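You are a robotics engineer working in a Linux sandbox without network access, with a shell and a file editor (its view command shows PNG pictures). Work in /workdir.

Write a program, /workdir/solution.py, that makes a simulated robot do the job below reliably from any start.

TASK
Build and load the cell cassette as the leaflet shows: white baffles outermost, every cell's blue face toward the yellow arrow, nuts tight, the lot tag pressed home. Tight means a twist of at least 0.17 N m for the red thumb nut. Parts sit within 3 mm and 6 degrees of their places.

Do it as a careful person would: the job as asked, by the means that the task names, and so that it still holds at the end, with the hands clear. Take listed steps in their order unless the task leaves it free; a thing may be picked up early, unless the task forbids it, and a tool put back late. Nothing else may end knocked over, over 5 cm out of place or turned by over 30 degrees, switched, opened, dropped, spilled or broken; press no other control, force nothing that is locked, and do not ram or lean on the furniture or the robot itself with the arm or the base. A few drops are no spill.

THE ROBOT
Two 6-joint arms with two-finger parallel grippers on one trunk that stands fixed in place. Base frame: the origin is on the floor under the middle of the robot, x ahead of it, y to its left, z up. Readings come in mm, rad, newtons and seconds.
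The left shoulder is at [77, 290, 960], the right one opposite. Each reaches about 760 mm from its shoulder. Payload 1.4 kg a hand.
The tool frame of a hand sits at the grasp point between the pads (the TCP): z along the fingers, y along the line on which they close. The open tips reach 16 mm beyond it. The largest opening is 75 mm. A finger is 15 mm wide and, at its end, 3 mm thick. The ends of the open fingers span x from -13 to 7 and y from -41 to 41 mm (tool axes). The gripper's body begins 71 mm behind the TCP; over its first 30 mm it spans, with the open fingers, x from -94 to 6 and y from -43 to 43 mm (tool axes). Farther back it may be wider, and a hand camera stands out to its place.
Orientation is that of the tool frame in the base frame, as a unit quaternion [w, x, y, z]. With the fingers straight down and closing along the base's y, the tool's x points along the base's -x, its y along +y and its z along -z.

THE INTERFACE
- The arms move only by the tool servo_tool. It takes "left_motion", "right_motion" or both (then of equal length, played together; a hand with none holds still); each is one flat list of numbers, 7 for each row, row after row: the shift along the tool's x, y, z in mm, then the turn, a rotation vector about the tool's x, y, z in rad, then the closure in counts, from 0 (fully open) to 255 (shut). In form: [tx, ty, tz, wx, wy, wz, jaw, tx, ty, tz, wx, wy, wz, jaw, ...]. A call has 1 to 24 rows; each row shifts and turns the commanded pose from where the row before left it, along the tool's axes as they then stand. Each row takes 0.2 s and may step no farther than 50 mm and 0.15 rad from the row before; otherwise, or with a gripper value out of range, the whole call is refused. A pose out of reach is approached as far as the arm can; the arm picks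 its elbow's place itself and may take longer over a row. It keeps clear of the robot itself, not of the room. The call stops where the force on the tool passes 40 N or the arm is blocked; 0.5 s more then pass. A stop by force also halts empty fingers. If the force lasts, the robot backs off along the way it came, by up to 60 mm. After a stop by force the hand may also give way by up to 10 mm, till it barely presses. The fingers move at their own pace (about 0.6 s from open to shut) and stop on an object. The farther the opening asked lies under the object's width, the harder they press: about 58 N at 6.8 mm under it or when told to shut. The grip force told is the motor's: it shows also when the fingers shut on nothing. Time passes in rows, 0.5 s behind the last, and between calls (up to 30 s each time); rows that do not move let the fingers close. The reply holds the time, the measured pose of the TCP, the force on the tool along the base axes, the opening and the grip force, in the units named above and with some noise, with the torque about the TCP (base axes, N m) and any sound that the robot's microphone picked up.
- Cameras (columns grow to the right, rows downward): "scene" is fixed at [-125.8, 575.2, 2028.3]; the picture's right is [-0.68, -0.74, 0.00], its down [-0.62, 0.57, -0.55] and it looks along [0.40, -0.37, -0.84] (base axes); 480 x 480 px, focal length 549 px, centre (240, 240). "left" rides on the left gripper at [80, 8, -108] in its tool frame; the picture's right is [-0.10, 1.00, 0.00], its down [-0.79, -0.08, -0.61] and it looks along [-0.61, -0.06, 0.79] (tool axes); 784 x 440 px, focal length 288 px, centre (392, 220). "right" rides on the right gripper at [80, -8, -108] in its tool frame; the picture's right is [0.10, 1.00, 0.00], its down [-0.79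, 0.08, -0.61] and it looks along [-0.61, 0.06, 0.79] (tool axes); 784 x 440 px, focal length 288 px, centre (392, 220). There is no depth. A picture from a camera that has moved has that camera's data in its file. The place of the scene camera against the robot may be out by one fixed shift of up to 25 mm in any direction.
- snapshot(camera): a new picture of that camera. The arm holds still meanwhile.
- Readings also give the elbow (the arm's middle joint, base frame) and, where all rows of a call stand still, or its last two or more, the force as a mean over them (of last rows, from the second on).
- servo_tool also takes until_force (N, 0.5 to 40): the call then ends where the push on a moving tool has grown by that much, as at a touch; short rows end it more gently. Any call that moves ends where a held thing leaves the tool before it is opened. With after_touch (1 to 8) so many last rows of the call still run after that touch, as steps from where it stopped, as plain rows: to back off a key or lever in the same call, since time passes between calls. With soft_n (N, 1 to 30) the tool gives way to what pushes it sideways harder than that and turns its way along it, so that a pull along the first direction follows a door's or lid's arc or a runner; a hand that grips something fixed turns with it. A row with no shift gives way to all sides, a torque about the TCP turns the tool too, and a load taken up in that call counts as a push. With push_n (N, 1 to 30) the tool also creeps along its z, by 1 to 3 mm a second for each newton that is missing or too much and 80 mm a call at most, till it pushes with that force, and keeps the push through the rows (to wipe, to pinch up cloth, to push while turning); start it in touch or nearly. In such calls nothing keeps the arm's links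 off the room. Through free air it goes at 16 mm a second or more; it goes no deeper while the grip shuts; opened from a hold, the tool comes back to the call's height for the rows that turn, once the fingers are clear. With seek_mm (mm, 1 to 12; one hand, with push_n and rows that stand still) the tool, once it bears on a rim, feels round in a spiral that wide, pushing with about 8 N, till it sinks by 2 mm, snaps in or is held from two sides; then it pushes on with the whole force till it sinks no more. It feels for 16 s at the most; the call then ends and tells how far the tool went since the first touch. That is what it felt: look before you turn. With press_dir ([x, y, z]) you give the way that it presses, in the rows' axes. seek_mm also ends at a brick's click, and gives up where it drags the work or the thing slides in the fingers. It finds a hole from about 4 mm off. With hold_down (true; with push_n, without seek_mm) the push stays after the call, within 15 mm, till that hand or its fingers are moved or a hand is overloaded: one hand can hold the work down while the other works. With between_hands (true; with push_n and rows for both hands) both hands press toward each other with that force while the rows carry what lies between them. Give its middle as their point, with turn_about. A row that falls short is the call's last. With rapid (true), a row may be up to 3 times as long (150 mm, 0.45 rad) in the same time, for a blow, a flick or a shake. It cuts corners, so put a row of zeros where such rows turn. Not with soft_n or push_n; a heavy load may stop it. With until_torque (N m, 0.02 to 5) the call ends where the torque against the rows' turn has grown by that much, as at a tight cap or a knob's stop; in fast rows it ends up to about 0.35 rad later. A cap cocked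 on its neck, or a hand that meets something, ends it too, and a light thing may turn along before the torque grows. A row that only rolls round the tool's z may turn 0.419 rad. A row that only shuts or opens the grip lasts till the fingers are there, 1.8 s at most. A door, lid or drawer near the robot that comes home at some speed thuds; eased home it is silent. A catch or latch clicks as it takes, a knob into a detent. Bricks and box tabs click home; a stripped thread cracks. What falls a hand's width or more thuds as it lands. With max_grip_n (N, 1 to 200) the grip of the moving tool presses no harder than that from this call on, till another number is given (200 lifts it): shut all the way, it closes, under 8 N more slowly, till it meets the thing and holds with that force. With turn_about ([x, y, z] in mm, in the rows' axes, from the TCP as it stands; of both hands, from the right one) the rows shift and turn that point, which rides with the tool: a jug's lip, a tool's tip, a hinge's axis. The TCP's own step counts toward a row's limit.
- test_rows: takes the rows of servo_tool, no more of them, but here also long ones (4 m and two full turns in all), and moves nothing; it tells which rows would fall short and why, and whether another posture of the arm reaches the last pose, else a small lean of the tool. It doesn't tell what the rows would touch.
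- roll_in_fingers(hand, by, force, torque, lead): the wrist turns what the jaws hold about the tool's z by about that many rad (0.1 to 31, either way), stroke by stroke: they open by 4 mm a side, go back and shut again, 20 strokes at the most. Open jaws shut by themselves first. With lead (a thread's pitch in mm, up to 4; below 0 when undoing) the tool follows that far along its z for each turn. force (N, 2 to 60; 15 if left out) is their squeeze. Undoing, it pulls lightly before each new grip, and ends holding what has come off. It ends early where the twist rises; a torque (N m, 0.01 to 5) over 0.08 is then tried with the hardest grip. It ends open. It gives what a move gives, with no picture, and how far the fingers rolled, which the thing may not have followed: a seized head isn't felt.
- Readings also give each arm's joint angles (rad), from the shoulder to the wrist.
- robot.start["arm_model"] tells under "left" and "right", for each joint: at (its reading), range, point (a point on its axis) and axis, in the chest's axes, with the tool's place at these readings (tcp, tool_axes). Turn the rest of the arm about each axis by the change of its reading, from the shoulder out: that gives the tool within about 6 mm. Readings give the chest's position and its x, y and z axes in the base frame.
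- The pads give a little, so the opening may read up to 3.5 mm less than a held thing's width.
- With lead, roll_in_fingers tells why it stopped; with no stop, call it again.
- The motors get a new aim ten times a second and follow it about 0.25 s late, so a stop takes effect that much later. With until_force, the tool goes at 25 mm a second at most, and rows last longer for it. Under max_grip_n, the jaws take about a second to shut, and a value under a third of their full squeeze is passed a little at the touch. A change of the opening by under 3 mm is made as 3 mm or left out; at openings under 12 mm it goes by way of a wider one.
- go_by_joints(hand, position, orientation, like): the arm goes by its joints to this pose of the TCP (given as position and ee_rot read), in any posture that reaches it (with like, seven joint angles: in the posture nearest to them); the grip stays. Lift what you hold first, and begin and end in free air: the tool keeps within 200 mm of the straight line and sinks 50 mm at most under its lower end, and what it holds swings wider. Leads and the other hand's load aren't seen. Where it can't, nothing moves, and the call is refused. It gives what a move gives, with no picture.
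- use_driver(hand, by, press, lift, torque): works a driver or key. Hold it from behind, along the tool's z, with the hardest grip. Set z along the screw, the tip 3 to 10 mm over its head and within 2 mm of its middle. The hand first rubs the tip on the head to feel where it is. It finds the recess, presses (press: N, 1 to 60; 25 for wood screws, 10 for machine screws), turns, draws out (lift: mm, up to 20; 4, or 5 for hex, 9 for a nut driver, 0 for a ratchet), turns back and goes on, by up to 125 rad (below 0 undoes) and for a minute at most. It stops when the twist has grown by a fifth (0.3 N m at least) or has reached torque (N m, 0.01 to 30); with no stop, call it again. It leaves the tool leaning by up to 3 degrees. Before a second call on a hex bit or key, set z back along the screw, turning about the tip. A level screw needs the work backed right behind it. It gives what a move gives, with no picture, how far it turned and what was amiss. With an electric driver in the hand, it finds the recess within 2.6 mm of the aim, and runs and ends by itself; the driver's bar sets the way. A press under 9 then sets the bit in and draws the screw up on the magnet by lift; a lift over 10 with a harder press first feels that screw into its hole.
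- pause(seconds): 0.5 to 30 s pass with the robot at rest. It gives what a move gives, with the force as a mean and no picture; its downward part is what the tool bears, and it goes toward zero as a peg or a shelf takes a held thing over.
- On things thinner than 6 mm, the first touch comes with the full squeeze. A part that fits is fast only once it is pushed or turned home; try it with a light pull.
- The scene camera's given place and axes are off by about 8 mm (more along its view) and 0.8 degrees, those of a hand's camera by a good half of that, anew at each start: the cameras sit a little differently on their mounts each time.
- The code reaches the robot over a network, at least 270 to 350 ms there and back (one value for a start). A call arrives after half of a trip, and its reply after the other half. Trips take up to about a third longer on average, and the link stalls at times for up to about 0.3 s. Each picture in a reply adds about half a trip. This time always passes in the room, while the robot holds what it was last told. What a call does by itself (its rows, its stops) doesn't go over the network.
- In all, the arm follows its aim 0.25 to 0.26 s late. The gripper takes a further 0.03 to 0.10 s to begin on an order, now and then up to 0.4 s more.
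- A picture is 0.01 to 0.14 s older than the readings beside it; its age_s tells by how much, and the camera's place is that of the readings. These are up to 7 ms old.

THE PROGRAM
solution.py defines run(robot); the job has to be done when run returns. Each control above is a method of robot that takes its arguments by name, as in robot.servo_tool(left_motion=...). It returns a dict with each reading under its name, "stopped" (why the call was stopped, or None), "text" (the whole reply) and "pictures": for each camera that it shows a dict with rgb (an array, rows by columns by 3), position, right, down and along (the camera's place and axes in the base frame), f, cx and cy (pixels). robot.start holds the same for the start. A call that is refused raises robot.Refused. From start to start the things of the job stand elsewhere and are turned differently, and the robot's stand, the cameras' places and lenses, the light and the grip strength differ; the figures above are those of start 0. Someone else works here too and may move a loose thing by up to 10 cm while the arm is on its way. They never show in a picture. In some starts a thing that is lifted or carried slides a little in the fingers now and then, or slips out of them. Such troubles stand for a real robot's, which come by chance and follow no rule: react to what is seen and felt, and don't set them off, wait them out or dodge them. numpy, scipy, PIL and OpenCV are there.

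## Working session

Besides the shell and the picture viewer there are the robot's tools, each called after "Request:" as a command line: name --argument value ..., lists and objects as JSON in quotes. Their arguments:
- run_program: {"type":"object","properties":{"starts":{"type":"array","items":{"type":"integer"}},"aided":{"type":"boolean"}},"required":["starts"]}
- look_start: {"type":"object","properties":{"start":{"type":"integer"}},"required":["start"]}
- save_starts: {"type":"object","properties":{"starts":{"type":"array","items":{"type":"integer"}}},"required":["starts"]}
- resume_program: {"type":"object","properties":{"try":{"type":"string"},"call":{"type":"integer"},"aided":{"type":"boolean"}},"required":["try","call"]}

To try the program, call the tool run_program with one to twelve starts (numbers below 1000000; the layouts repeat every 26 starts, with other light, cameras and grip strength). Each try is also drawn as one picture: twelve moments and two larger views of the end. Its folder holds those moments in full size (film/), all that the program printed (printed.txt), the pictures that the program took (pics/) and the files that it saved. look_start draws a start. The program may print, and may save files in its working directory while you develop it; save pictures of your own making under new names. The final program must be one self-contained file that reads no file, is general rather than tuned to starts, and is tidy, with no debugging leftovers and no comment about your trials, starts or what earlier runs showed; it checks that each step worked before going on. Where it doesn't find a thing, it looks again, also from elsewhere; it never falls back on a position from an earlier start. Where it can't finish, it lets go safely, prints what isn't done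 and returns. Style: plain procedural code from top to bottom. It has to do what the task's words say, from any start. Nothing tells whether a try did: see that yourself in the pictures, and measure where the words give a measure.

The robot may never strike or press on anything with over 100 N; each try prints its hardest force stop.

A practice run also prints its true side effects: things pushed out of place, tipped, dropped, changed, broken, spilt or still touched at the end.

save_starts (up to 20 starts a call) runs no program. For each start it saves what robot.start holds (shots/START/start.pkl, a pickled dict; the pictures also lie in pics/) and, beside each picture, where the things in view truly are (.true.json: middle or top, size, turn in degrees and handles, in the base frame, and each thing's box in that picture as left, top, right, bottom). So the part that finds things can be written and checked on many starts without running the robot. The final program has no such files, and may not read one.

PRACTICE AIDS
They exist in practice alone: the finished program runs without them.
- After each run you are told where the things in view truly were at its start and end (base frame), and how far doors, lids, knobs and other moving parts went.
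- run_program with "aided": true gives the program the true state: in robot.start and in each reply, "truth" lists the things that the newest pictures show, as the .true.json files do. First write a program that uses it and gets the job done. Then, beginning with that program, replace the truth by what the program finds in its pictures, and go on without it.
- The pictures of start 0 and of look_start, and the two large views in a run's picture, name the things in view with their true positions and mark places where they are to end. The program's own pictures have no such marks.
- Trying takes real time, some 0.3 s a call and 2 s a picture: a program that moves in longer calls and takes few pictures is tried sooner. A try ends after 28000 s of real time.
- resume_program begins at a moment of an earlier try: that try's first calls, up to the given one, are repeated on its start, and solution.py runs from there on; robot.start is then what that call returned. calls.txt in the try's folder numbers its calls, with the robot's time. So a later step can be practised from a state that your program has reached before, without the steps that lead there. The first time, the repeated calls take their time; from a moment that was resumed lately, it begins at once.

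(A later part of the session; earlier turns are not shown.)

```bash
cd /workdir && cat src/60_plan.py
```

```text
# ---------------------------------------------------------------- choosing grasps and places

TIP = np.array([(7.3, 0, 14.6), (-3.9, 0, 15), (-16.7, 0, 0.3)])
LEANS = (-30, -20, -10, 0, 10, 20, 30, 38, 45, 50)
TIPPING = (-33, -15, 0, 20, 35, 48)
ABOVE = shift(z=22)
SMALL = ["comb 1", "comb 2", "bar", "nut 1", "nut 2", "tag"]
STEPS = [["tag"], ["end plate 1", "end plate 2"], ["comb 1", "comb 2"], PLATES[7:], PLATES[:7], ["bar"], ["nut 1", "nut 2"]]
CASSETTE = np.array([[(-124, -84, 0), (124, 84, 77)], [(-128, -13, 0), (128, 13, 101)]], float)
mounted, home, done, spoilt = {}, {}, set(), []


def grasp(x, y, floor, azimuth, lean):
    """The tool pose, in a thing's frame, whose pads are over (x, y) and reach down to the height floor."""
    tool = tool_at(0, 0, 0, azimuth * DEG, lean * DEG)
    return shift(*(x, y) - carry(tool, (0, 0, 8))[:2], floor - carry(tool, TIP)[:, 2].min()) @ tool


def grasps(spots, floor, azimuths, leans=LEANS):
    return [(grasp(x, y, floor, azimuth, lean), math.hypot(x, y) / 40 + (lean / 30) ** 2)
            for (x, y), azimuth, lean in itertools.product(spots, azimuths, leans)]


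def tag_grasps():
    """Grasps of the lying tag's head that leave its stem free; the steep ones let the hand stand it up."""
    found = []
    for azimuth, lean in itertools.product((0, 180), (-35, -33, -20, 0, 20, 35, 44, 47, 50)):
        tool = grasp(0, 0, 3, azimuth, lean)
        found.append((inverse(RESTS["tag"][0]) @ shift(-1.85 - carry(tool, TIP)[:, 0].min()) @ tool, (lean / 30) ** 2))
    return found


def handling(width, lift, choices, entry=0.0, depth=0.0, tips=((0, 0, 0),), slack=(1.1, 1.1)):
    """How a kind of thing is handled.

    It is so wide in the grip and comes free after that lift. At the height entry over its seat its
    tips meet their openings, which they may miss by the slack along its x and y; it sinks freely
    to the height depth.
    """
    poses, costs = map(np.array, zip(*choices))
    return {"width": width, "jaws": min(width + 14, 75), "lift": lift, "grasps": poses, "costs": costs, "entry": entry,
            "depth": depth, "tips": np.array(tips, float), "slack": np.array(slack), "sink": 0.0, "squeeze": 200}


def makeshift(name, side, width, choices, **special):
    """A way to take a part that lies on this of its sides, with grasps that are given over the table."""
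    rest = RESTS[name][side]
    return dict(handling(width, 22, [(inverse(rest) @ pose, cost) for pose, cost in choices]), rest=rest, **special)


ALONG_PLATE, AT_STUDS = [(0, y) for y in range(-45, 46, 15)], [(-STUD, 0, 0), (STUD, 0, 0)]
ALONG_COMB, ROUND_MIDDLE = [(x, 0) for x in range(-77, 78, 22)], [(x, 0) for x in (-4, 0, 4)]
PLATE_HANDLING = handling(3, 28, grasps(ALONG_PLATE, 49, (90, -90)), 58, 0, [(0, -64, 0), (0, 64, 0)], (2.0, 1.1))
HANDLING = {
    "cell": PLATE_HANDLING,
    "baffle": PLATE_HANDLING,
    "end plate": handling(12, 22, grasps(ALONG_PLATE, 47, (90, -90)), 91),
    "comb": handling(18, 22, grasps(ALONG_COMB, 3, (0, 180)), 22, 0, AT_STUDS, (1.2, 1.6)),
    "bar": handling(22, 22, grasps([(x, 0) for x in range(-80, 81, 20)], 2.5, (0, 180)), 25, 0, AT_STUDS),
    "nut": handling(25, 22, grasps([(0, 0)], 3, range(0, 360, 15)), 15, 5.8),
    "tag": handling(16.6, 22, tag_grasps(), 10, 7.5, [(0, 0, -10)], (0.8, 0.8)),
}
MAKESHIFT = {
    "tag": [makeshift("tag", 0, 24, grasps([(0, 0)], 2.6, (90, -90))),
            makeshift("tag", 1, 16.6, grasps(ROUND_MIDDLE, 2.6, (0, 180), TIPPING))],
    "nut": [makeshift("nut", side, 25, grasps(ROUND_MIDDLE, floor, (0, 180), TIPPING))
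            for side, floor in ((1, 5), (2, 5), (3, 2.6))],
    "comb": [makeshift("comb", side, width, grasps(ALONG_COMB, 3, (0, 180))) for side, width in ((1, 14), (2, 14), (3, 18))],
    "bar": [makeshift("bar", 1, 10, grasps(ALONG_COMB, 7, (0, 180)))],
    "end plate": [makeshift("end plate", side, 66, grasps(ALONG_PLATE, 2.5, (90, -90))) for side in (1, 2)],
    **{name: [makeshift(name, side, 64, grasps(ALONG_PLATE, 2.5, (90, -90)), sink=4.0, squeeze=25) for side in (1, 2)]
       for name in ("cell", "baffle")},
}
LIKE_A_PEN = np.array([grasp(-92, 0, -2, 0, 90), grasp(92, 0, -2, 180, 90)])
TAG_PRESS = handling(16.6, 0, [(pose, abs(math.acos(-pose[2, 2]) - 0.2) * 8)
                               for pose, _ in grasps([(0, 0)], 5, range(0, 360, 15), (0, 11, 20, 28, 36))])


def seats(name):
    """The places on the base that are still open to a part, each with the turns that it may take there."""
    ends = {"tag": [shift(*TAG_HOLE, 16)], "bar": [shift(z=76)],
            "end plate": [shift(k * STUD, 0, 10) for k in (-1, 1)],
            "nut": [shift(k * STUD, 0, 86) for k in (-1, 1)],
            "comb": [turn(Z, a) @ shift(0, -66.5, 54) for a in (0, math.pi)],
            "baffle": [shift(k * PITCH, 0, 10) for k in (-4, 4)],
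            "cell": [shift(k * PITCH, 0, 10) for k in range(-3, 4)]}[kind(name)]
    turns = {"tag": 24, "nut": 12, "comb": 1, "cell": 1}.get(kind(name), 2)
    taken = [mounted[other][:3, 3] for other in done if kind(other) == kind(name)]
    return np.array([[pose @ turn(Z, 2 * math.pi * k / turns) for k in range(turns)] for pose in ends
                     if all(norm(pose[:3, 3] - at) > 10 for at in taken)])


def ease(hand, tools, rise=0.0):
    """The leeway of the joints at many tool poses, and this far above them."""
    return np.min([leeway(joints_for(hand, shift(z=z) @ tools)) for z in {0, rise}], 0)


def first_in_reach(hand, tools):
    return next((tool for tool in tools if ease(hand, tool) > 0), tools[-1])


def raised(tool, z=22.0):
    """A tool pose that is this much higher in the plane of the pads."""
    up = UP - tool[:3, 1] * tool[2, 1]
    return shift(*z * up / max(norm(up), 0.1)) @ tool


def stand_off(hand, tool):
    """The pose from which a hand comes to a grasp: above it, and as far back as the arm allows."""
    return first_in_reach(hand, [raised(tool) @ shift(z=-back) for back in (30, 20, 10, 0)])


def strain(spare):
    return 0.25 / (0.04 + np.clip(spare, 0, 0.4))


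def room_for(hand, *ignored):
    """The obstacles that stay when the other hand has made way."""
    return obstacles(hand, family(OTHER[hand]) + list(ignored))


def has_room(hand, tool, width, room):
    """Whether the hand keeps clear of everything on its way down to this pose."""
    fingers = hand_points(hand, width, [hand + part for part in (" finger a", " finger b", " heel a", " heel b")])
    others = hand_points(hand, width, [hand + " carriage", hand + " body", hand + " camera"])
    return all(gap(carry(pose, fingers), room) > 1.8 and gap(carry(pose, others), room) > 7
               for pose in (tool, raised(tool, 11), raised(tool) @ shift(z=-30)))


def lift(name, how):
    """How far a thing must rise to come free."""
    on_base = parent[name] == "base" or name in fallen and apart(*(footprint(n, world(n)) for n in (name, "base"))) < 0
    return max(how["lift"], on_base * (how["entry"] + 6))


def open_grasps(name, how, built=False):
    """For each hand and each grasp of a thing where it is: the joints' leeway, or -1 if it is not open.

    With built, the hand must also keep clear of the finished cassette.
    """
    tools = world(name) @ how["grasps"]
    spare = {hand: np.full(len(tools), -1.0) for hand in HANDS}
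    if parent[name] in HANDS:
        spare[parent[name]][:] = 1
        return spare
    for hand in HANDS:
        room = room_for(hand) + [obstacle(world("base"), CASSETTE)] * built
        for k, s in enumerate(ease(hand, tools, lift(name, how))):
            if s > 0.02 and has_room(hand, tools[k], how["jaws"], room):
                spare[hand][k] = s
    return spare


def as_held(name, how):
    """A way of handling a thing, narrowed to the present grasp if it is in a hand."""
    if parent[name] not in HANDS:
        return how
    return dict(how, grasps=inverse(local[name])[None], costs=np.zeros(1), jaws=min(opening[parent[name]] + 14, 75))


def held_as_usual(name):
    """Whether a part is held in a way that it can be mounted with."""
    return np.trace(local[name][:3, :3] @ HANDLING[kind(name)]["grasps"][:, :3, :3], axis1=1, axis2=2).max() > 2.75


def side_of(name):
    """The number of the resting pose that a part is nearest to."""
    return int(np.argmax([world(name)[2, :3] @ rest[2, :3] for rest in RESTS[kind(name)]]))


def ways_to_take(name):
    return [HANDLING[kind(name)]] + [how for how in MAKESHIFT[kind(name)] if world(name)[2, :3] @ how["rest"][2, :3] > 0.64]


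def graspable(name, built=False):
    return any((spare > 0).any() for how in ways_to_take(name) for spare in open_grasps(name, how, built).values())


@contextlib.contextmanager
def supposing(name, pose, gone=()):
    """For planning: lets a thing lie at this pose on the table for a while, and others be out of the way."""
    before = dict(parent), dict(local)
    parent[name], local[name] = None, pose
    local.update({other: shift(5000) for other in gone})
    try:
        yield
    finally:
        parent.update(before[0])
        local.update(before[1])


def plan(name, how, start, goals, rise, along=None):
    """The best way to take a thing, by the grasps open at the start, to one of many poses from that far above.

    Another thing may move along with it. Tool poses at which something went wrong come last. Returns
    the cost, the hand, the grasp and the goal's index, or None.
    """
    options = []
    for hand in HANDS:
        usable = np.flatnonzero(start[hand] > 0.02)
        spare = np.minimum(start[hand][usable], ease(hand, goals[:, None] @ how["grasps"][usable], rise))
        cost = how["costs"][usable] + strain(spare)
        options += [(cost[i, j], hand, usable[j], i) for i, j in np.argwhere(spare > 0.02)]
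    rooms = {hand: room_for(hand, *family(along or name)) for hand in HANDS}
    best = None
    for cost, hand, j, i in sorted(options)[:400]:
        hold = how["grasps"][j]
        if best and cost > best[0]:
            break
        cost += 2 * sum(stride(pose @ hold, tool) < 45 for tool in spoilt for pose in (world(name), goals[i]))
        if (not best or cost < best[0]) and has_room(hand, goals[i] @ hold, how["jaws"], rooms[hand]):
            best = cost, hand, hold, i
    return best


def plan_mounting(name, start, places):
    how = as_held(name, HANDLING[kind(name)])
    return plan(name, how, start, world("base") @ shift(z=how["depth"]) @ places, how["entry"] + 6 - how["depth"])


def stroke_holds(hand, nut, lean):
    """Grasps all round a nut in clockwise order, five degrees apart, centred on the way from the shoulder."""
    facing = np.arctan2(nut[..., 1, 3] - 300 * SIDE[hand], nut[..., 0, 3] - 60) - np.arctan2(nut[..., 1, 0], nut[..., 0, 0])
    return level_poses(0, 0, facing[..., None] + np.arange(100, -101, -5) * DEG, 0) @ grasp(0, 0, 4.5, 0, lean)


def best_stroke(nut):
    """The hand and its grasps, in clockwise order, that turn a nut at this pose the farthest."""
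    best = -np.inf, None, None
    for hand, lean in itertools.product(HANDS, (0, 10, 20, 30, 38)):
        holds, room = stroke_holds(hand, nut, lean), room_for(hand, "nut 1", "nut 2")
        free = np.array([spare > 0.06 and has_room(hand, nut @ hold, HANDLING["nut"]["jaws"], room)
                         for spare, hold in zip(ease(hand, nut @ holds, 15), holds)])
        for run in np.split(np.arange(len(free)), np.flatnonzero(~free)):
            run = run[free[run]]
            run = run[max(0, len(run) - 29) // 2:][:29]
            if len(run) > 12 and len(run) - lean / 2 > best[0]:
                best = len(run) - lean / 2, hand, holds[run]
    return best[1:]


def viewpoints(name, distance):
    """Hands and free tool poses, all well apart, that point at a thing from about this far; the handiest come first."""
    options, used = [], []
    blockers = [other for other in set(shape) - astray - set(family(name)) if root(other) in shape]
    for hand, azimuth, lean, extra in itertools.product(HANDS, range(-60, 61, 30), (0, 15, 30, 45), (0, 50, 100)):
        tool = tool_at(*middle(name), azimuth * DEG, lean * DEG) @ shift(z=-distance - extra - shape[name]["high"][2] / 2)
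        spare = ease(hand, tool)
        if spare > 0.03:
            shown = len(unhidden(name, rng.choice(shape[name]["at"], 40), (tool @ local[hand + " eye"])[:3, 3], blockers))
            options.append((lean / 30 + extra / 25 + abs(azimuth) / 200 + 0.05 / spare + 5 * max(0, 1 - shown / 25), hand, tool))
    for _, hand, tool in sorted(options, key=lambda option: option[0]):
        if all(stride(tool, other) > 200 for other in used) \
                and gap(carry(tool, hand_points(hand, opening[hand], family(hand))), room_for(hand)) > 20:
            used.append(tool)
            yield hand, tool


def side_view(hand, name):
    """A free pose, best the present one, from which a hand's camera sees what the other hand works on from the side."""
    options = [world(hand)]
    for bearing, distance, z, aside, lean in itertools.product(
            (50, 70, 90, 110, 135), (110, 160, 220, 290), (120, 165, 210), (140, 180, 220), (10, 30, 50)):
        a = SIDE[hand] * bearing * DEG
        options.append(tool_at(*middle(name)[:2] + distance * np.array([math.cos(a), math.sin(a)]), TABLE + z,
                               a + aside * DEG, lean * DEG))
    options = np.array(options)
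    eyes = options @ local[hand + " eye"]
    sight = middle(name) - eyes[:, :3, 3]
    cost = norm(sight) / (0.3 + abs(sight @ world(OTHER[hand])[:3, 1]) / norm(sight))
    cost[0] *= 0.65
    room, before, points = obstacles(hand), joints[hand], hand_points(hand, opening[hand], family(hand))
    for k in np.argsort(cost):
        q = joints_for(hand, options[k])
        if norm(sight[k]) < 430 and leeway(q) > 0.05 and elbow_room(hand, q) > 190 and not needs_room(hand, q) \
                and gap(carry(options[k], points), room) > 20:
            set_joints(hand, q)
            edges = exposed(name, eyes[k, :3, 3], set(shape) - set(family(hand)))["at"]
            rays = carry(inverse(eyes[k]) @ world(name), edges[unhidden(name, edges, eyes[k, :3, 3], family(hand))])
            set_joints(hand, before)
            if (abs(rays[:, :2]) < rays[:, 2:] * (1.15, 0.65)).all(1).sum() > max(12, 0.8 * len(edges)):
                return options[k]
    return None


def level_poses(x, y, yaw, z=TABLE):
    """Many poses that stand level."""
    x, y, yaw = np.broadcast_arrays(x, y, yaw)
    poses = np.zeros(x.shape + (4, 4)) + shift(z=z)
    poses[..., 0, 3], poses[..., 1, 3] = x, y
    poses[..., 0, 0] = poses[..., 1, 1] = np.cos(yaw)
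    poses[..., 1, 0], poses[..., 0, 1] = np.sin(yaw), -np.sin(yaw)
    return poses


def apart(a, b):
    """The gap between rectangles given by their corners; below zero where they overlap."""
    a, b = np.broadcast_arrays(a, b)
    axes = np.concatenate([np.diff(a[..., :3, :], axis=-2), np.diff(b[..., :3, :], axis=-2)], -2)
    axes = np.swapaxes(axes / norm(axes)[..., None], -1, -2)
    a, b = a @ axes, b @ axes
    return np.maximum(a.min(-2) - b.max(-2), b.min(-2) - a.max(-2)).max(-1)


def lying_about(but):
    return [name for name in shape if parent[name] is None and name != but]


def on_safe_table(patches, margin=0.0):
    low, high = state["table"]
    return ((patches > low - margin) & (patches < high + margin)).all((-1, -2))


def free_spots(name, avoid, side):
    """Poses in which a part could lie on this side, clear of all others and of these patches, with that gap.

    A round part that is being turned over may tip the last bit by itself.
    """
    low, high = state["table"]
    poses = level_poses(*rng.uniform((*low, -math.pi), (min(high[0], 600), high[1], math.pi), (30000, 3)).T)
    short = 14 * DEG * (kind(name) in ROUND and side < side_of(name))
    poses = poses @ resting(kind(name), turn(Y, short) @ RESTS[kind(name)][side])
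    poses = poses[on_safe_table(footprint(name, poses))]
    patches, clear = footprint(name, poses), np.full(len(poses), 50.0)
    for patch in [footprint(other, world(other)) for other in lying_about(name)] + list(avoid):
        clear = np.minimum(clear, apart(patches, patch))
    keep = np.flatnonzero(clear > 16)[:900]
    return poses[keep], clear[keep]


def final_grasps(name):
    """For each hand and each usual grasp of a part: the joints' leeway at the handiest seat, or -1 if none is open."""
    usual = HANDLING[kind(name)]
    goals = world("base") @ shift(z=usual["depth"]) @ seats(name).reshape(-1, 1, 4, 4) @ usual["grasps"]
    end = {hand: ease(hand, goals, usual["entry"] + 6 - usual["depth"]) for hand in HANDS}
    for hand in HANDS:
        room = room_for(hand, name)
        end[hand] = np.array([next((spare[i] for i in np.argsort(-spare) if spare[i] > 0.02
                                    and has_room(hand, tools[i], usual["jaws"], room)), -1)
                              for spare, tools in zip(end[hand].T, goals.swapaxes(0, 1))])
    return end


def plan_stopover(name, how, avoid=(), onward=True, side=0):
    """A way to a spot on the table, clear of these patches, from which a part can be taken anew to its seat.

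    It is put down on that side. Without onward, it need only be graspable there. Returns the hand,
    the grasp and the spot, or None.
    """
    usual, start = HANDLING[kind(name)], open_grasps(name, how)
    spots, clear = free_spots(name, avoid, side)
    cost = 20 / clear
    for leg, grip_by, missing in ((start, how, np.inf), (final_grasps(name), usual, np.inf if onward else 12)):
        spare = np.array([np.minimum(leg[hand], ease(hand, spots[:, None] @ grip_by["grasps"], 22)) for hand in HANDS])
        cost = cost + np.where(spare > 0.03, grip_by["costs"] + strain(spare), missing).min((0, 2))
    for k in np.argsort(cost)[:min(30, np.isfinite(cost).sum())]:
        way = plan(name, how, start, spots[[k]], 22)
        if way:
            with supposing(name, spots[k]):
                if plan_mounting(name, open_grasps(name, usual, name != "tag"), seats(name).reshape(-1, 4, 4)) if onward \
                        else graspable(name, name != "tag"):
                    return way[1], way[2], spots[k]
    return None


def plan_handover(name, how, onward, writer=None):
    """A way to take a long part and to hold it out so that the other hand can take it with a usual grasp.

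    With onward, that grasp must reach a seat; but a hand given as the writer takes it like a pen.
    Returns the first hand, its grasp, the part's pose in the air and the second hand's grasp, or None.
    """
    usual, start, end, options = HANDLING[kind(name)], open_grasps(name, how), final_grasps(name), []
    if writer:
        usual, end = dict(usual, grasps=LIKE_A_PEN, costs=np.zeros(2)), {writer: 1, OTHER[writer]: -1}
    low, high = shape[name]["low"], shape[name]["high"]
    poses = np.array([shift(x, y, TABLE + z) @ turn(Z, yaw) @ twist((0, 0, 0, *rng.normal(0, tilt, 2), 0)) @ shift(*-(low + high) / 2)
                      for x, y, z, yaw, tilt in rng.uniform((300, -120, 160, -math.pi, 0.3), (520, 120, 240, math.pi, 1.2), (2000, 5))])
    between_hands = how["grasps"][:, None] - usual["grasps"]
    crowding = np.where(norm(between_hands[..., :3, 3]) > 50, (300 / (norm(between_hands @ (-40, 0, -150, 1)) + 1)) ** 2, np.inf)
    for giver, taker in OTHER.items():
        spare = np.minimum(start[giver], ease(giver, poses[:, None] @ how["grasps"] @ shift(z=-20)))
        level_enough = abs((poses[:, None] @ how["grasps"])[..., 2, 1]) < 0.85
        giving = np.where((spare > 0.02) & level_enough, how["costs"] + strain(spare), np.inf)
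        spare = ease(taker, poses[:, None] @ usual["grasps"] @ shift(z=-20))
        taking = np.where(spare > 0.1, usual["costs"] + strain(spare), np.inf) \
            + np.where(end[taker] > 0.02, strain(end[taker]), np.inf if onward else 10)
        for i, j, k in zip(range(len(poses)), np.argsort(giving)[:, :6], np.argsort(taking)[:, :12]):
            options += [(giving[i, a] + taking[i, b] + crowding[a, b], giver, i, a, b) for a, b in itertools.product(j, k)
                        if np.isfinite(giving[i, a] + taking[i, b] + crowding[a, b])]
    for _, giver, i, a, b in sorted(options)[:300]:
        before, giving, taking = joints[giver], poses[i] @ how["grasps"][a], poses[i] @ usual["grasps"][b]
        set_joints(giver, joints_for(giver, giving))
        clear = has_room(OTHER[giver], taking, usual["jaws"] + 10, obstacles(OTHER[giver], [name])) \
            and elbow_room(OTHER[giver], joints_for(OTHER[giver], taking)) > 30
        set_joints(giver, before)
        if clear and gap(carry(giving, hand_points(giver, how["jaws"], family(giver))), room_for(giver, name)) > 24:
            return giver, how["grasps"][a], poses[i], usual["grasps"][b]
    return None


def plan_press():
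    return plan("tag", TAG_PRESS, open_grasps("tag", TAG_PRESS), world("tag")[None], 0)


def choose(names):
    """The part to mount next, with its hand, grasp and seat, so that the others keep good ways too."""
    places, ways = seats(names[0]), []
    for name in names:
        start = open_grasps(name, as_held(name, HANDLING[kind(name)]))
        ways.append([plan_mounting(name, start, turns) for turns in places])
    cost = np.array([[way[0] if way else 1000 for way in row] for row in ways])
    i, j = min(zip(*linear_sum_assignment(cost)), key=lambda pair: cost[pair])
    return ways[i][j] and (names[i], *ways[i][j][1:3], places[j][ways[i][j][3]])
```

```bash
cd /workdir && cat src/50_motion.py; cat dev/ed.py
```

```text
# ---------------------------------------------------------------- moving the arms

PLAY = np.array([5.5, 13, 6, 6, 8, 6]) / 1000
DROOP_LIMIT = np.array([30, 50, 80, 60, 40, 40]) / 1000
STIFFNESS = np.array([80, 80, 80, 10, 10, 10]) * 1000.0
aim, meant, taut, droop, closure, opening, held = {}, {}, {}, {}, {}, {}, {}
heard = []


def read_pose(reply, hand):
    w, x, y, z = reply[hand + "_ee_rot"]
    return frame(Rotation.from_quat([x, y, z, w]).as_matrix(), reply[hand + "_position"])


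def read(reply):
    state["reply"] = reply
    heard.extend(line for line in reply["text"].splitlines() if line.startswith("heard"))
    for hand in HANDS:
        set_joints(hand, backward(hand, read_pose(reply, hand)))
        opening[hand] = reply[hand + "_grip_width"]
        set_opening(hand, opening[hand])


def lose_aim(hand):
    """Takes the commanded pose to be where the hand is, as after a stop."""
    aim[hand], meant[hand] = forward(hand, joints[hand]), joints[hand]
    taut[hand], droop[hand] = np.zeros(6), np.zeros(6)


def stride(a, b):
    """The length of a step between two poses, a turn counting as an arc of 300 mm radius."""
    step = untwist(inverse(a) @ b)
    return max(norm(step[:3]), 300 * norm(step[3:]))


def between(a, b, count):
    """Poses on the straight way from a to b, ending with b."""
    step = untwist(inverse(a) @ b)
    return [a @ twist(step * (k + 1) / count) for k in range(count)]


def send(robot, hand, poses, **options):
    """Plays commanded poses. Raises LookupError if the hand meets something or loses what it holds."""
    rows = []
    for goal in poses:
        for pose in between(aim[hand], goal, int(stride(aim[hand], goal) / 44) + 1):
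            rows += untwist(inverse(aim[hand]) @ pose).tolist() + [closure[hand]]
            aim[hand] = pose
    for first in range(0, len(rows), 24 * 7):
        read(robot.servo_tool(**{hand + "_motion": rows[first:first + 24 * 7]}, **options))
        short = "out of reach" in state["reply"]["text"] and stride(aim[hand], forward(hand, joints[hand])) > 25
        if short or state["reply"]["stopped"]:
            lose_aim(hand)
            raise LookupError(state["reply"]["stopped"] or "out of reach")


def rest(robot, hand):
    send(robot, hand, [aim[hand]])


def densified(way, step=0.03):
    pieces = [np.linspace(a, b, int(abs(b - a).max() / step) + 2)[1:] for a, b in zip(way, way[1:])]
    return np.concatenate([way[:1]] + pieces)


def led(hand, q):
    """The pose to command for these joints: each is led by its friction play, the way it moves."""
    moves = (q - meant[hand]) * taut[hand] > 0
    moves |= abs(q - meant[hand]) > 0.002
    taut[hand], meant[hand] = np.where(moves, np.sign(q - meant[hand]), taut[hand]), np.where(moves, q, meant[hand])
    return forward(hand, meant[hand] + taut[hand] * PLAY + droop[hand])


def joints_in_reach(hand, tool):
    """The joints for one or many poses of the TCP. Raises LookupError if the arm cannot take them all."""
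    q = joints_for(hand, np.array(tool))
    if leeway(q).min() < min(-0.06, leeway(meant[hand]) - 0.01):
        raise LookupError("out of reach")
    return q


def follow(robot, hand, path, pace=26.0):
    """Moves a hand along a joint path, easing in and out, at most pace mm a row."""
    way = densified(np.array([meant[hand], *path]))
    tools = [forward(hand, q) for q in way]
    steps = [stride(a, b) for a, b in zip(tools, tools[1:])]
    length = np.cumsum(np.r_[0, np.maximum(steps, 200 * abs(np.diff(way, axis=0)).max(1)) + 1e-9])
    progress = np.cumsum([0.4] + [1] * math.ceil(length[-1] / pace) + [0.4])
    rows = [np.interp(progress / progress[-1] * length[-1], length, column) for column in way.T]
    send(robot, hand, [led(hand, q) for q in np.transpose(rows)])


def straight(hand, start, end):
    """The joint path that takes the TCP along a straight line between two true poses."""
    return list(joints_in_reach(hand, between(start, end, int(stride(start, end) / 10) + 1)))


def slide(robot, hand, pose, pace=10.0):
    follow(robot, hand, straight(hand, true_tool(hand, meant[hand]) @ local[hand], pose), pace)


def learn_droop(hand, share=1.0):
    """What the joints miss in free air is made up for in the next move. Returns what is too large for that."""
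    miss = untwist(inverse(forward(hand, joints[hand])) @ forward(hand, meant[hand]))
    miss[3:] -= miss[3:].clip(-0.002, 0.002) / 2
    wanted = droop[hand] + share * (backward(hand, forward(hand, joints[hand]) @ twist(miss)) - joints[hand])
    droop[hand] = wanted.clip(-DROOP_LIMIT, DROOP_LIMIT)
    return wanted - droop[hand]


def arrive(robot, hand, pose, within=0.5, tries=4):
    """Comes to a pose from a short run-up above it, so that friction acts on each joint as before.

    This is repeated until the readings say that the TCP is there.
    """
    end = joints_in_reach(hand, pose)
    run_up = end - joints_for(hand, shift(z=8) @ pose)
    run_up = np.where(run_up < 0, -1, 1) * abs(run_up).clip(0.012, 0.04)
    for _ in range(tries):
        back = [led(hand, q) for q in np.linspace(meant[hand], end - run_up, 3)[1:]]
        send(robot, hand, back + [led(hand, end - run_up * k) for k in (1, 0.7, 0.4, 0.15, 0, 0)])
        learn_droop(hand, 0.6)
        miss = untwist(inverse(world(hand)) @ pose)
        note("arrive", hand, miss * (1, 1, 1, 1e3, 1e3, 1e3))
        if norm(miss[:3]) < within and norm(miss[3:]) < within / 150 + 0.003:
            return


def wind_up(hand, force, torque):
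    """By how much the soft joints must be led for the TCP to exert this force and torque (N mm)."""
    tool = true_tool(hand, joints[hand])
    slopes = [untwist(inverse(tool) @ true_tool(hand, joints[hand] + e)) / 1e-4 for e in np.eye(6) * 1e-4]
    return slopes @ (np.array([force, torque]) @ tool[:3, :3]).ravel() / STIFFNESS


def bear(robot, hand, force=(0, 0, 0), torque=(0, 0, 0)):
    """Lets the hand exert a force and torque where it stands; with neither, it goes slack.

    If much of the force is missing afterwards, the robot has let go of the command.
    """
    lead = wind_up(hand, force, torque)
    share = 0.36 / max(0.36, abs(lead).max())
    follow(robot, hand, [joints[hand] + share * lead], 10)
    rest(robot, hand)
    if norm(state["reply"][hand + "_ft_force"]) < share * norm(force) - 13:
        lose_aim(hand)
        raise LookupError("the arm gave way")


def counts(width):
    return float(np.clip(255 * (1 - width / 75), 0, 255))


def set_jaws(robot, hand, width, **options):
    closure[hand] = counts(width)
    send(robot, hand, [aim[hand]] * 2, **options)


# ---------------------------------------------------------------- keeping clear

CHEST = np.array([[(-200, -490, 775), (175, 490, 865)], [(-20, 225, 850), (140, 375, 1060)],
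                  [(-20, -375, 850), (140, -225, 1060)]], float)


def obstacle(pose, boxes):
    return inverse(pose), boxes, boxes.min((0, 1)) - 25, boxes.max((0, 1)) + 25


def obstacles(hand, ignored=()):
    """All that a hand must not run into: the things, the robot's chest and the leaflet."""
    room = [obstacle(world(name), shape[name]["boxes"]) for name in shape
            if hand not in lineage(name) and name not in ignored]
    return room + state["leaflet"] + [obstacle(np.eye(4), CHEST)]


def hand_points(hand, width, parts):
    """Points on these parts of a hand at this opening, in the tool's frame."""
    set_opening(hand, width)
    points = [carry(inverse(world(hand)) @ world(name), shape[name]["skin"]) for name in parts]
    set_opening(hand, opening[hand])
    return np.concatenate(points)


def gap(points, room):
    """The least distance of the points from the table and the obstacles, up to 25 mm."""
    least = min(25.0, points[:, 2].min() - TABLE)
    mean = (points.min(0) + points.max(0)) / 2
    radius = norm(points.max(0) - mean)
    for back, boxes, low, high in room:
        centre = carry(back, mean)
        if norm(centre - centre.clip(low, high)) < radius:
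            near = carry(back, points)
            near = near[((near > low) & (near < high)).all(1), None]
            if len(near):
                least = min(least, norm(near - near.clip(boxes[:, 0], boxes[:, 1])).min())
    return least


def level_ways(hand, start, end):
    """Joint paths that go straight up, level across and straight down, the lowest first."""
    first, last = (true_tool(hand, q) @ local[hand] for q in (start, end))
    for z in max(first[2, 3], last[2, 3]) + np.arange(0, 91, 15):
        a, b = (shift(z=z - pose[2, 3]) @ pose for pose in (first, last))
        turning = np.linspace(*joints_for(hand, np.array([a, b])), 12)
        over_things = [frame((true_tool(hand, q) @ local[hand])[:3, :3], at)
                       for q, at in zip(turning, np.linspace(a[:3, 3], b[:3, 3], 12))]
        way = joints_for(hand, np.array(between(first, a, 4) + over_things + between(b, last, 4)))
        if leeway(way).min() > min(0.02, leeway(start), leeway(end)) - 0.02:
            yield list(way)


def arched_ways(start, end):
    for rise, fold in ((0.08, 0), (0.16, 0), (0.1, 0.4), (0.27, 0), (0.22, 0.4), (0.4, 0.2), (0.3, 0.8)):
        arch = np.array([0, -rise - fold * 0.55, fold, rise - fold * 0.45, 0, 0])
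        yield [(q + arch).clip(np.minimum(LOWEST, q), np.maximum(HIGHEST, q)) for q in (start, end)] + [end]


def route(hand, end):
    """The first of some joint paths that keeps clear of the room, else the clearest. A part is carried low."""
    start, room = joints[hand], obstacles(hand)
    points = hand_points(hand, opening[hand], family(hand))
    ends = [true_tool(hand, q) for q in (start, end)]
    gaps = [gap(carry(pose, points), room) for pose in ends]
    best = -np.inf, None
    for way in itertools.chain([[end]], level_ways(hand, start, end) if hand in held else (), arched_ways(start, end)):
        spare = 0.0
        for q in densified(np.array([start] + way), 0.05):
            pose = true_tool(hand, q)
            needed = min([18.0] + [g - 2 + 0.2 * norm(pose[:3, 3] - e[:3, 3]) for g, e in zip(gaps, ends)])
            spare = min(spare, gap(carry(pose, points), room) - needed)
            if spare <= best[0]:
                break
        if spare > best[0]:
            best = spare, way
        if spare == 0:
            break
    note("route", hand, len(best[1]), best[0], max(true_tool(hand, q)[2, 3] for q in densified(np.array([start] + best[1])))) if best[0] < 0 or hand in held else 0
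    return best[1]


def elbow_room(hand, q):
    """How far, seen from above, an arm at these joints stays from the other arm."""
    lines = []
    for arm, at in ((hand, q), (OTHER[hand], joints[OTHER[hand]])):
        wrist, *ends = carry(forward(arm, at), [(-44, 0, -166), (0, 0, 0), (70, 0, -110)])[:, :2]
        lines.append(np.r_[np.linspace((60, 300 * SIDE[arm]), wrist, 10), ends])
    return norm(lines[0][:, None] - lines[1]).min()


def mirrored(hand, x, y, z, azimuth, lean):
    return tool_at(x, y * SIDE[hand], z, azimuth * SIDE[hand] * DEG, lean * DEG)


def park(robot, hand):
    """Takes a hand out to its own side, unless it is there."""
    pose = mirrored(hand, 330, 460, 970, 0, 5)
    if stride(world(hand), pose) > 60:
        follow(robot, hand, route(hand, joints_for(hand, pose)))


def needs_room(hand, end):
    """Whether the other arm is in the way of a move to these joints."""
    return min(elbow_room(hand, q) for q in np.linspace(joints[hand], end, 8)) < 170


def travel(robot, hand, pose):
    """Takes a hand to a pose in free air; an empty other hand makes way. A large miss there is put down to the aim."""
    end = joints_in_reach(hand, pose)
    if needs_room(hand, end) and OTHER[hand] not in held:
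        park(robot, OTHER[hand])
    follow(robot, hand, route(hand, end))
    aim[hand] = forward(hand, backward(hand, aim[hand]) - learn_droop(hand))
def sub(f,a,b,n=1):
    f=f if '/' in f else __import__('glob').glob(f'/workdir/src/{f}*.py')[0]
    s=open(f).read(); assert s.count(a)>=1,(f,a); assert n==0 or s.count(a)==1,('many',f,a); open(f,'w').write(s.replace(a,b))
def func(f,name,new):
    """replace a whole top-level function"""
    import re,glob
    f=glob.glob(f'/workdir/src/{f}*.py')[0]; s=open(f).read()
    m=re.search(r'^def '+name+r'\(.*?(?=\n\n\n|\n?\Z)',s,re.S|re.M); assert m,(f,name)
    s=s[:m.start()]+new.strip('\n')+s[m.end():] if new else s[:m.start()]+s[m.end()+3:]
    open(f,'w').write(s)
```

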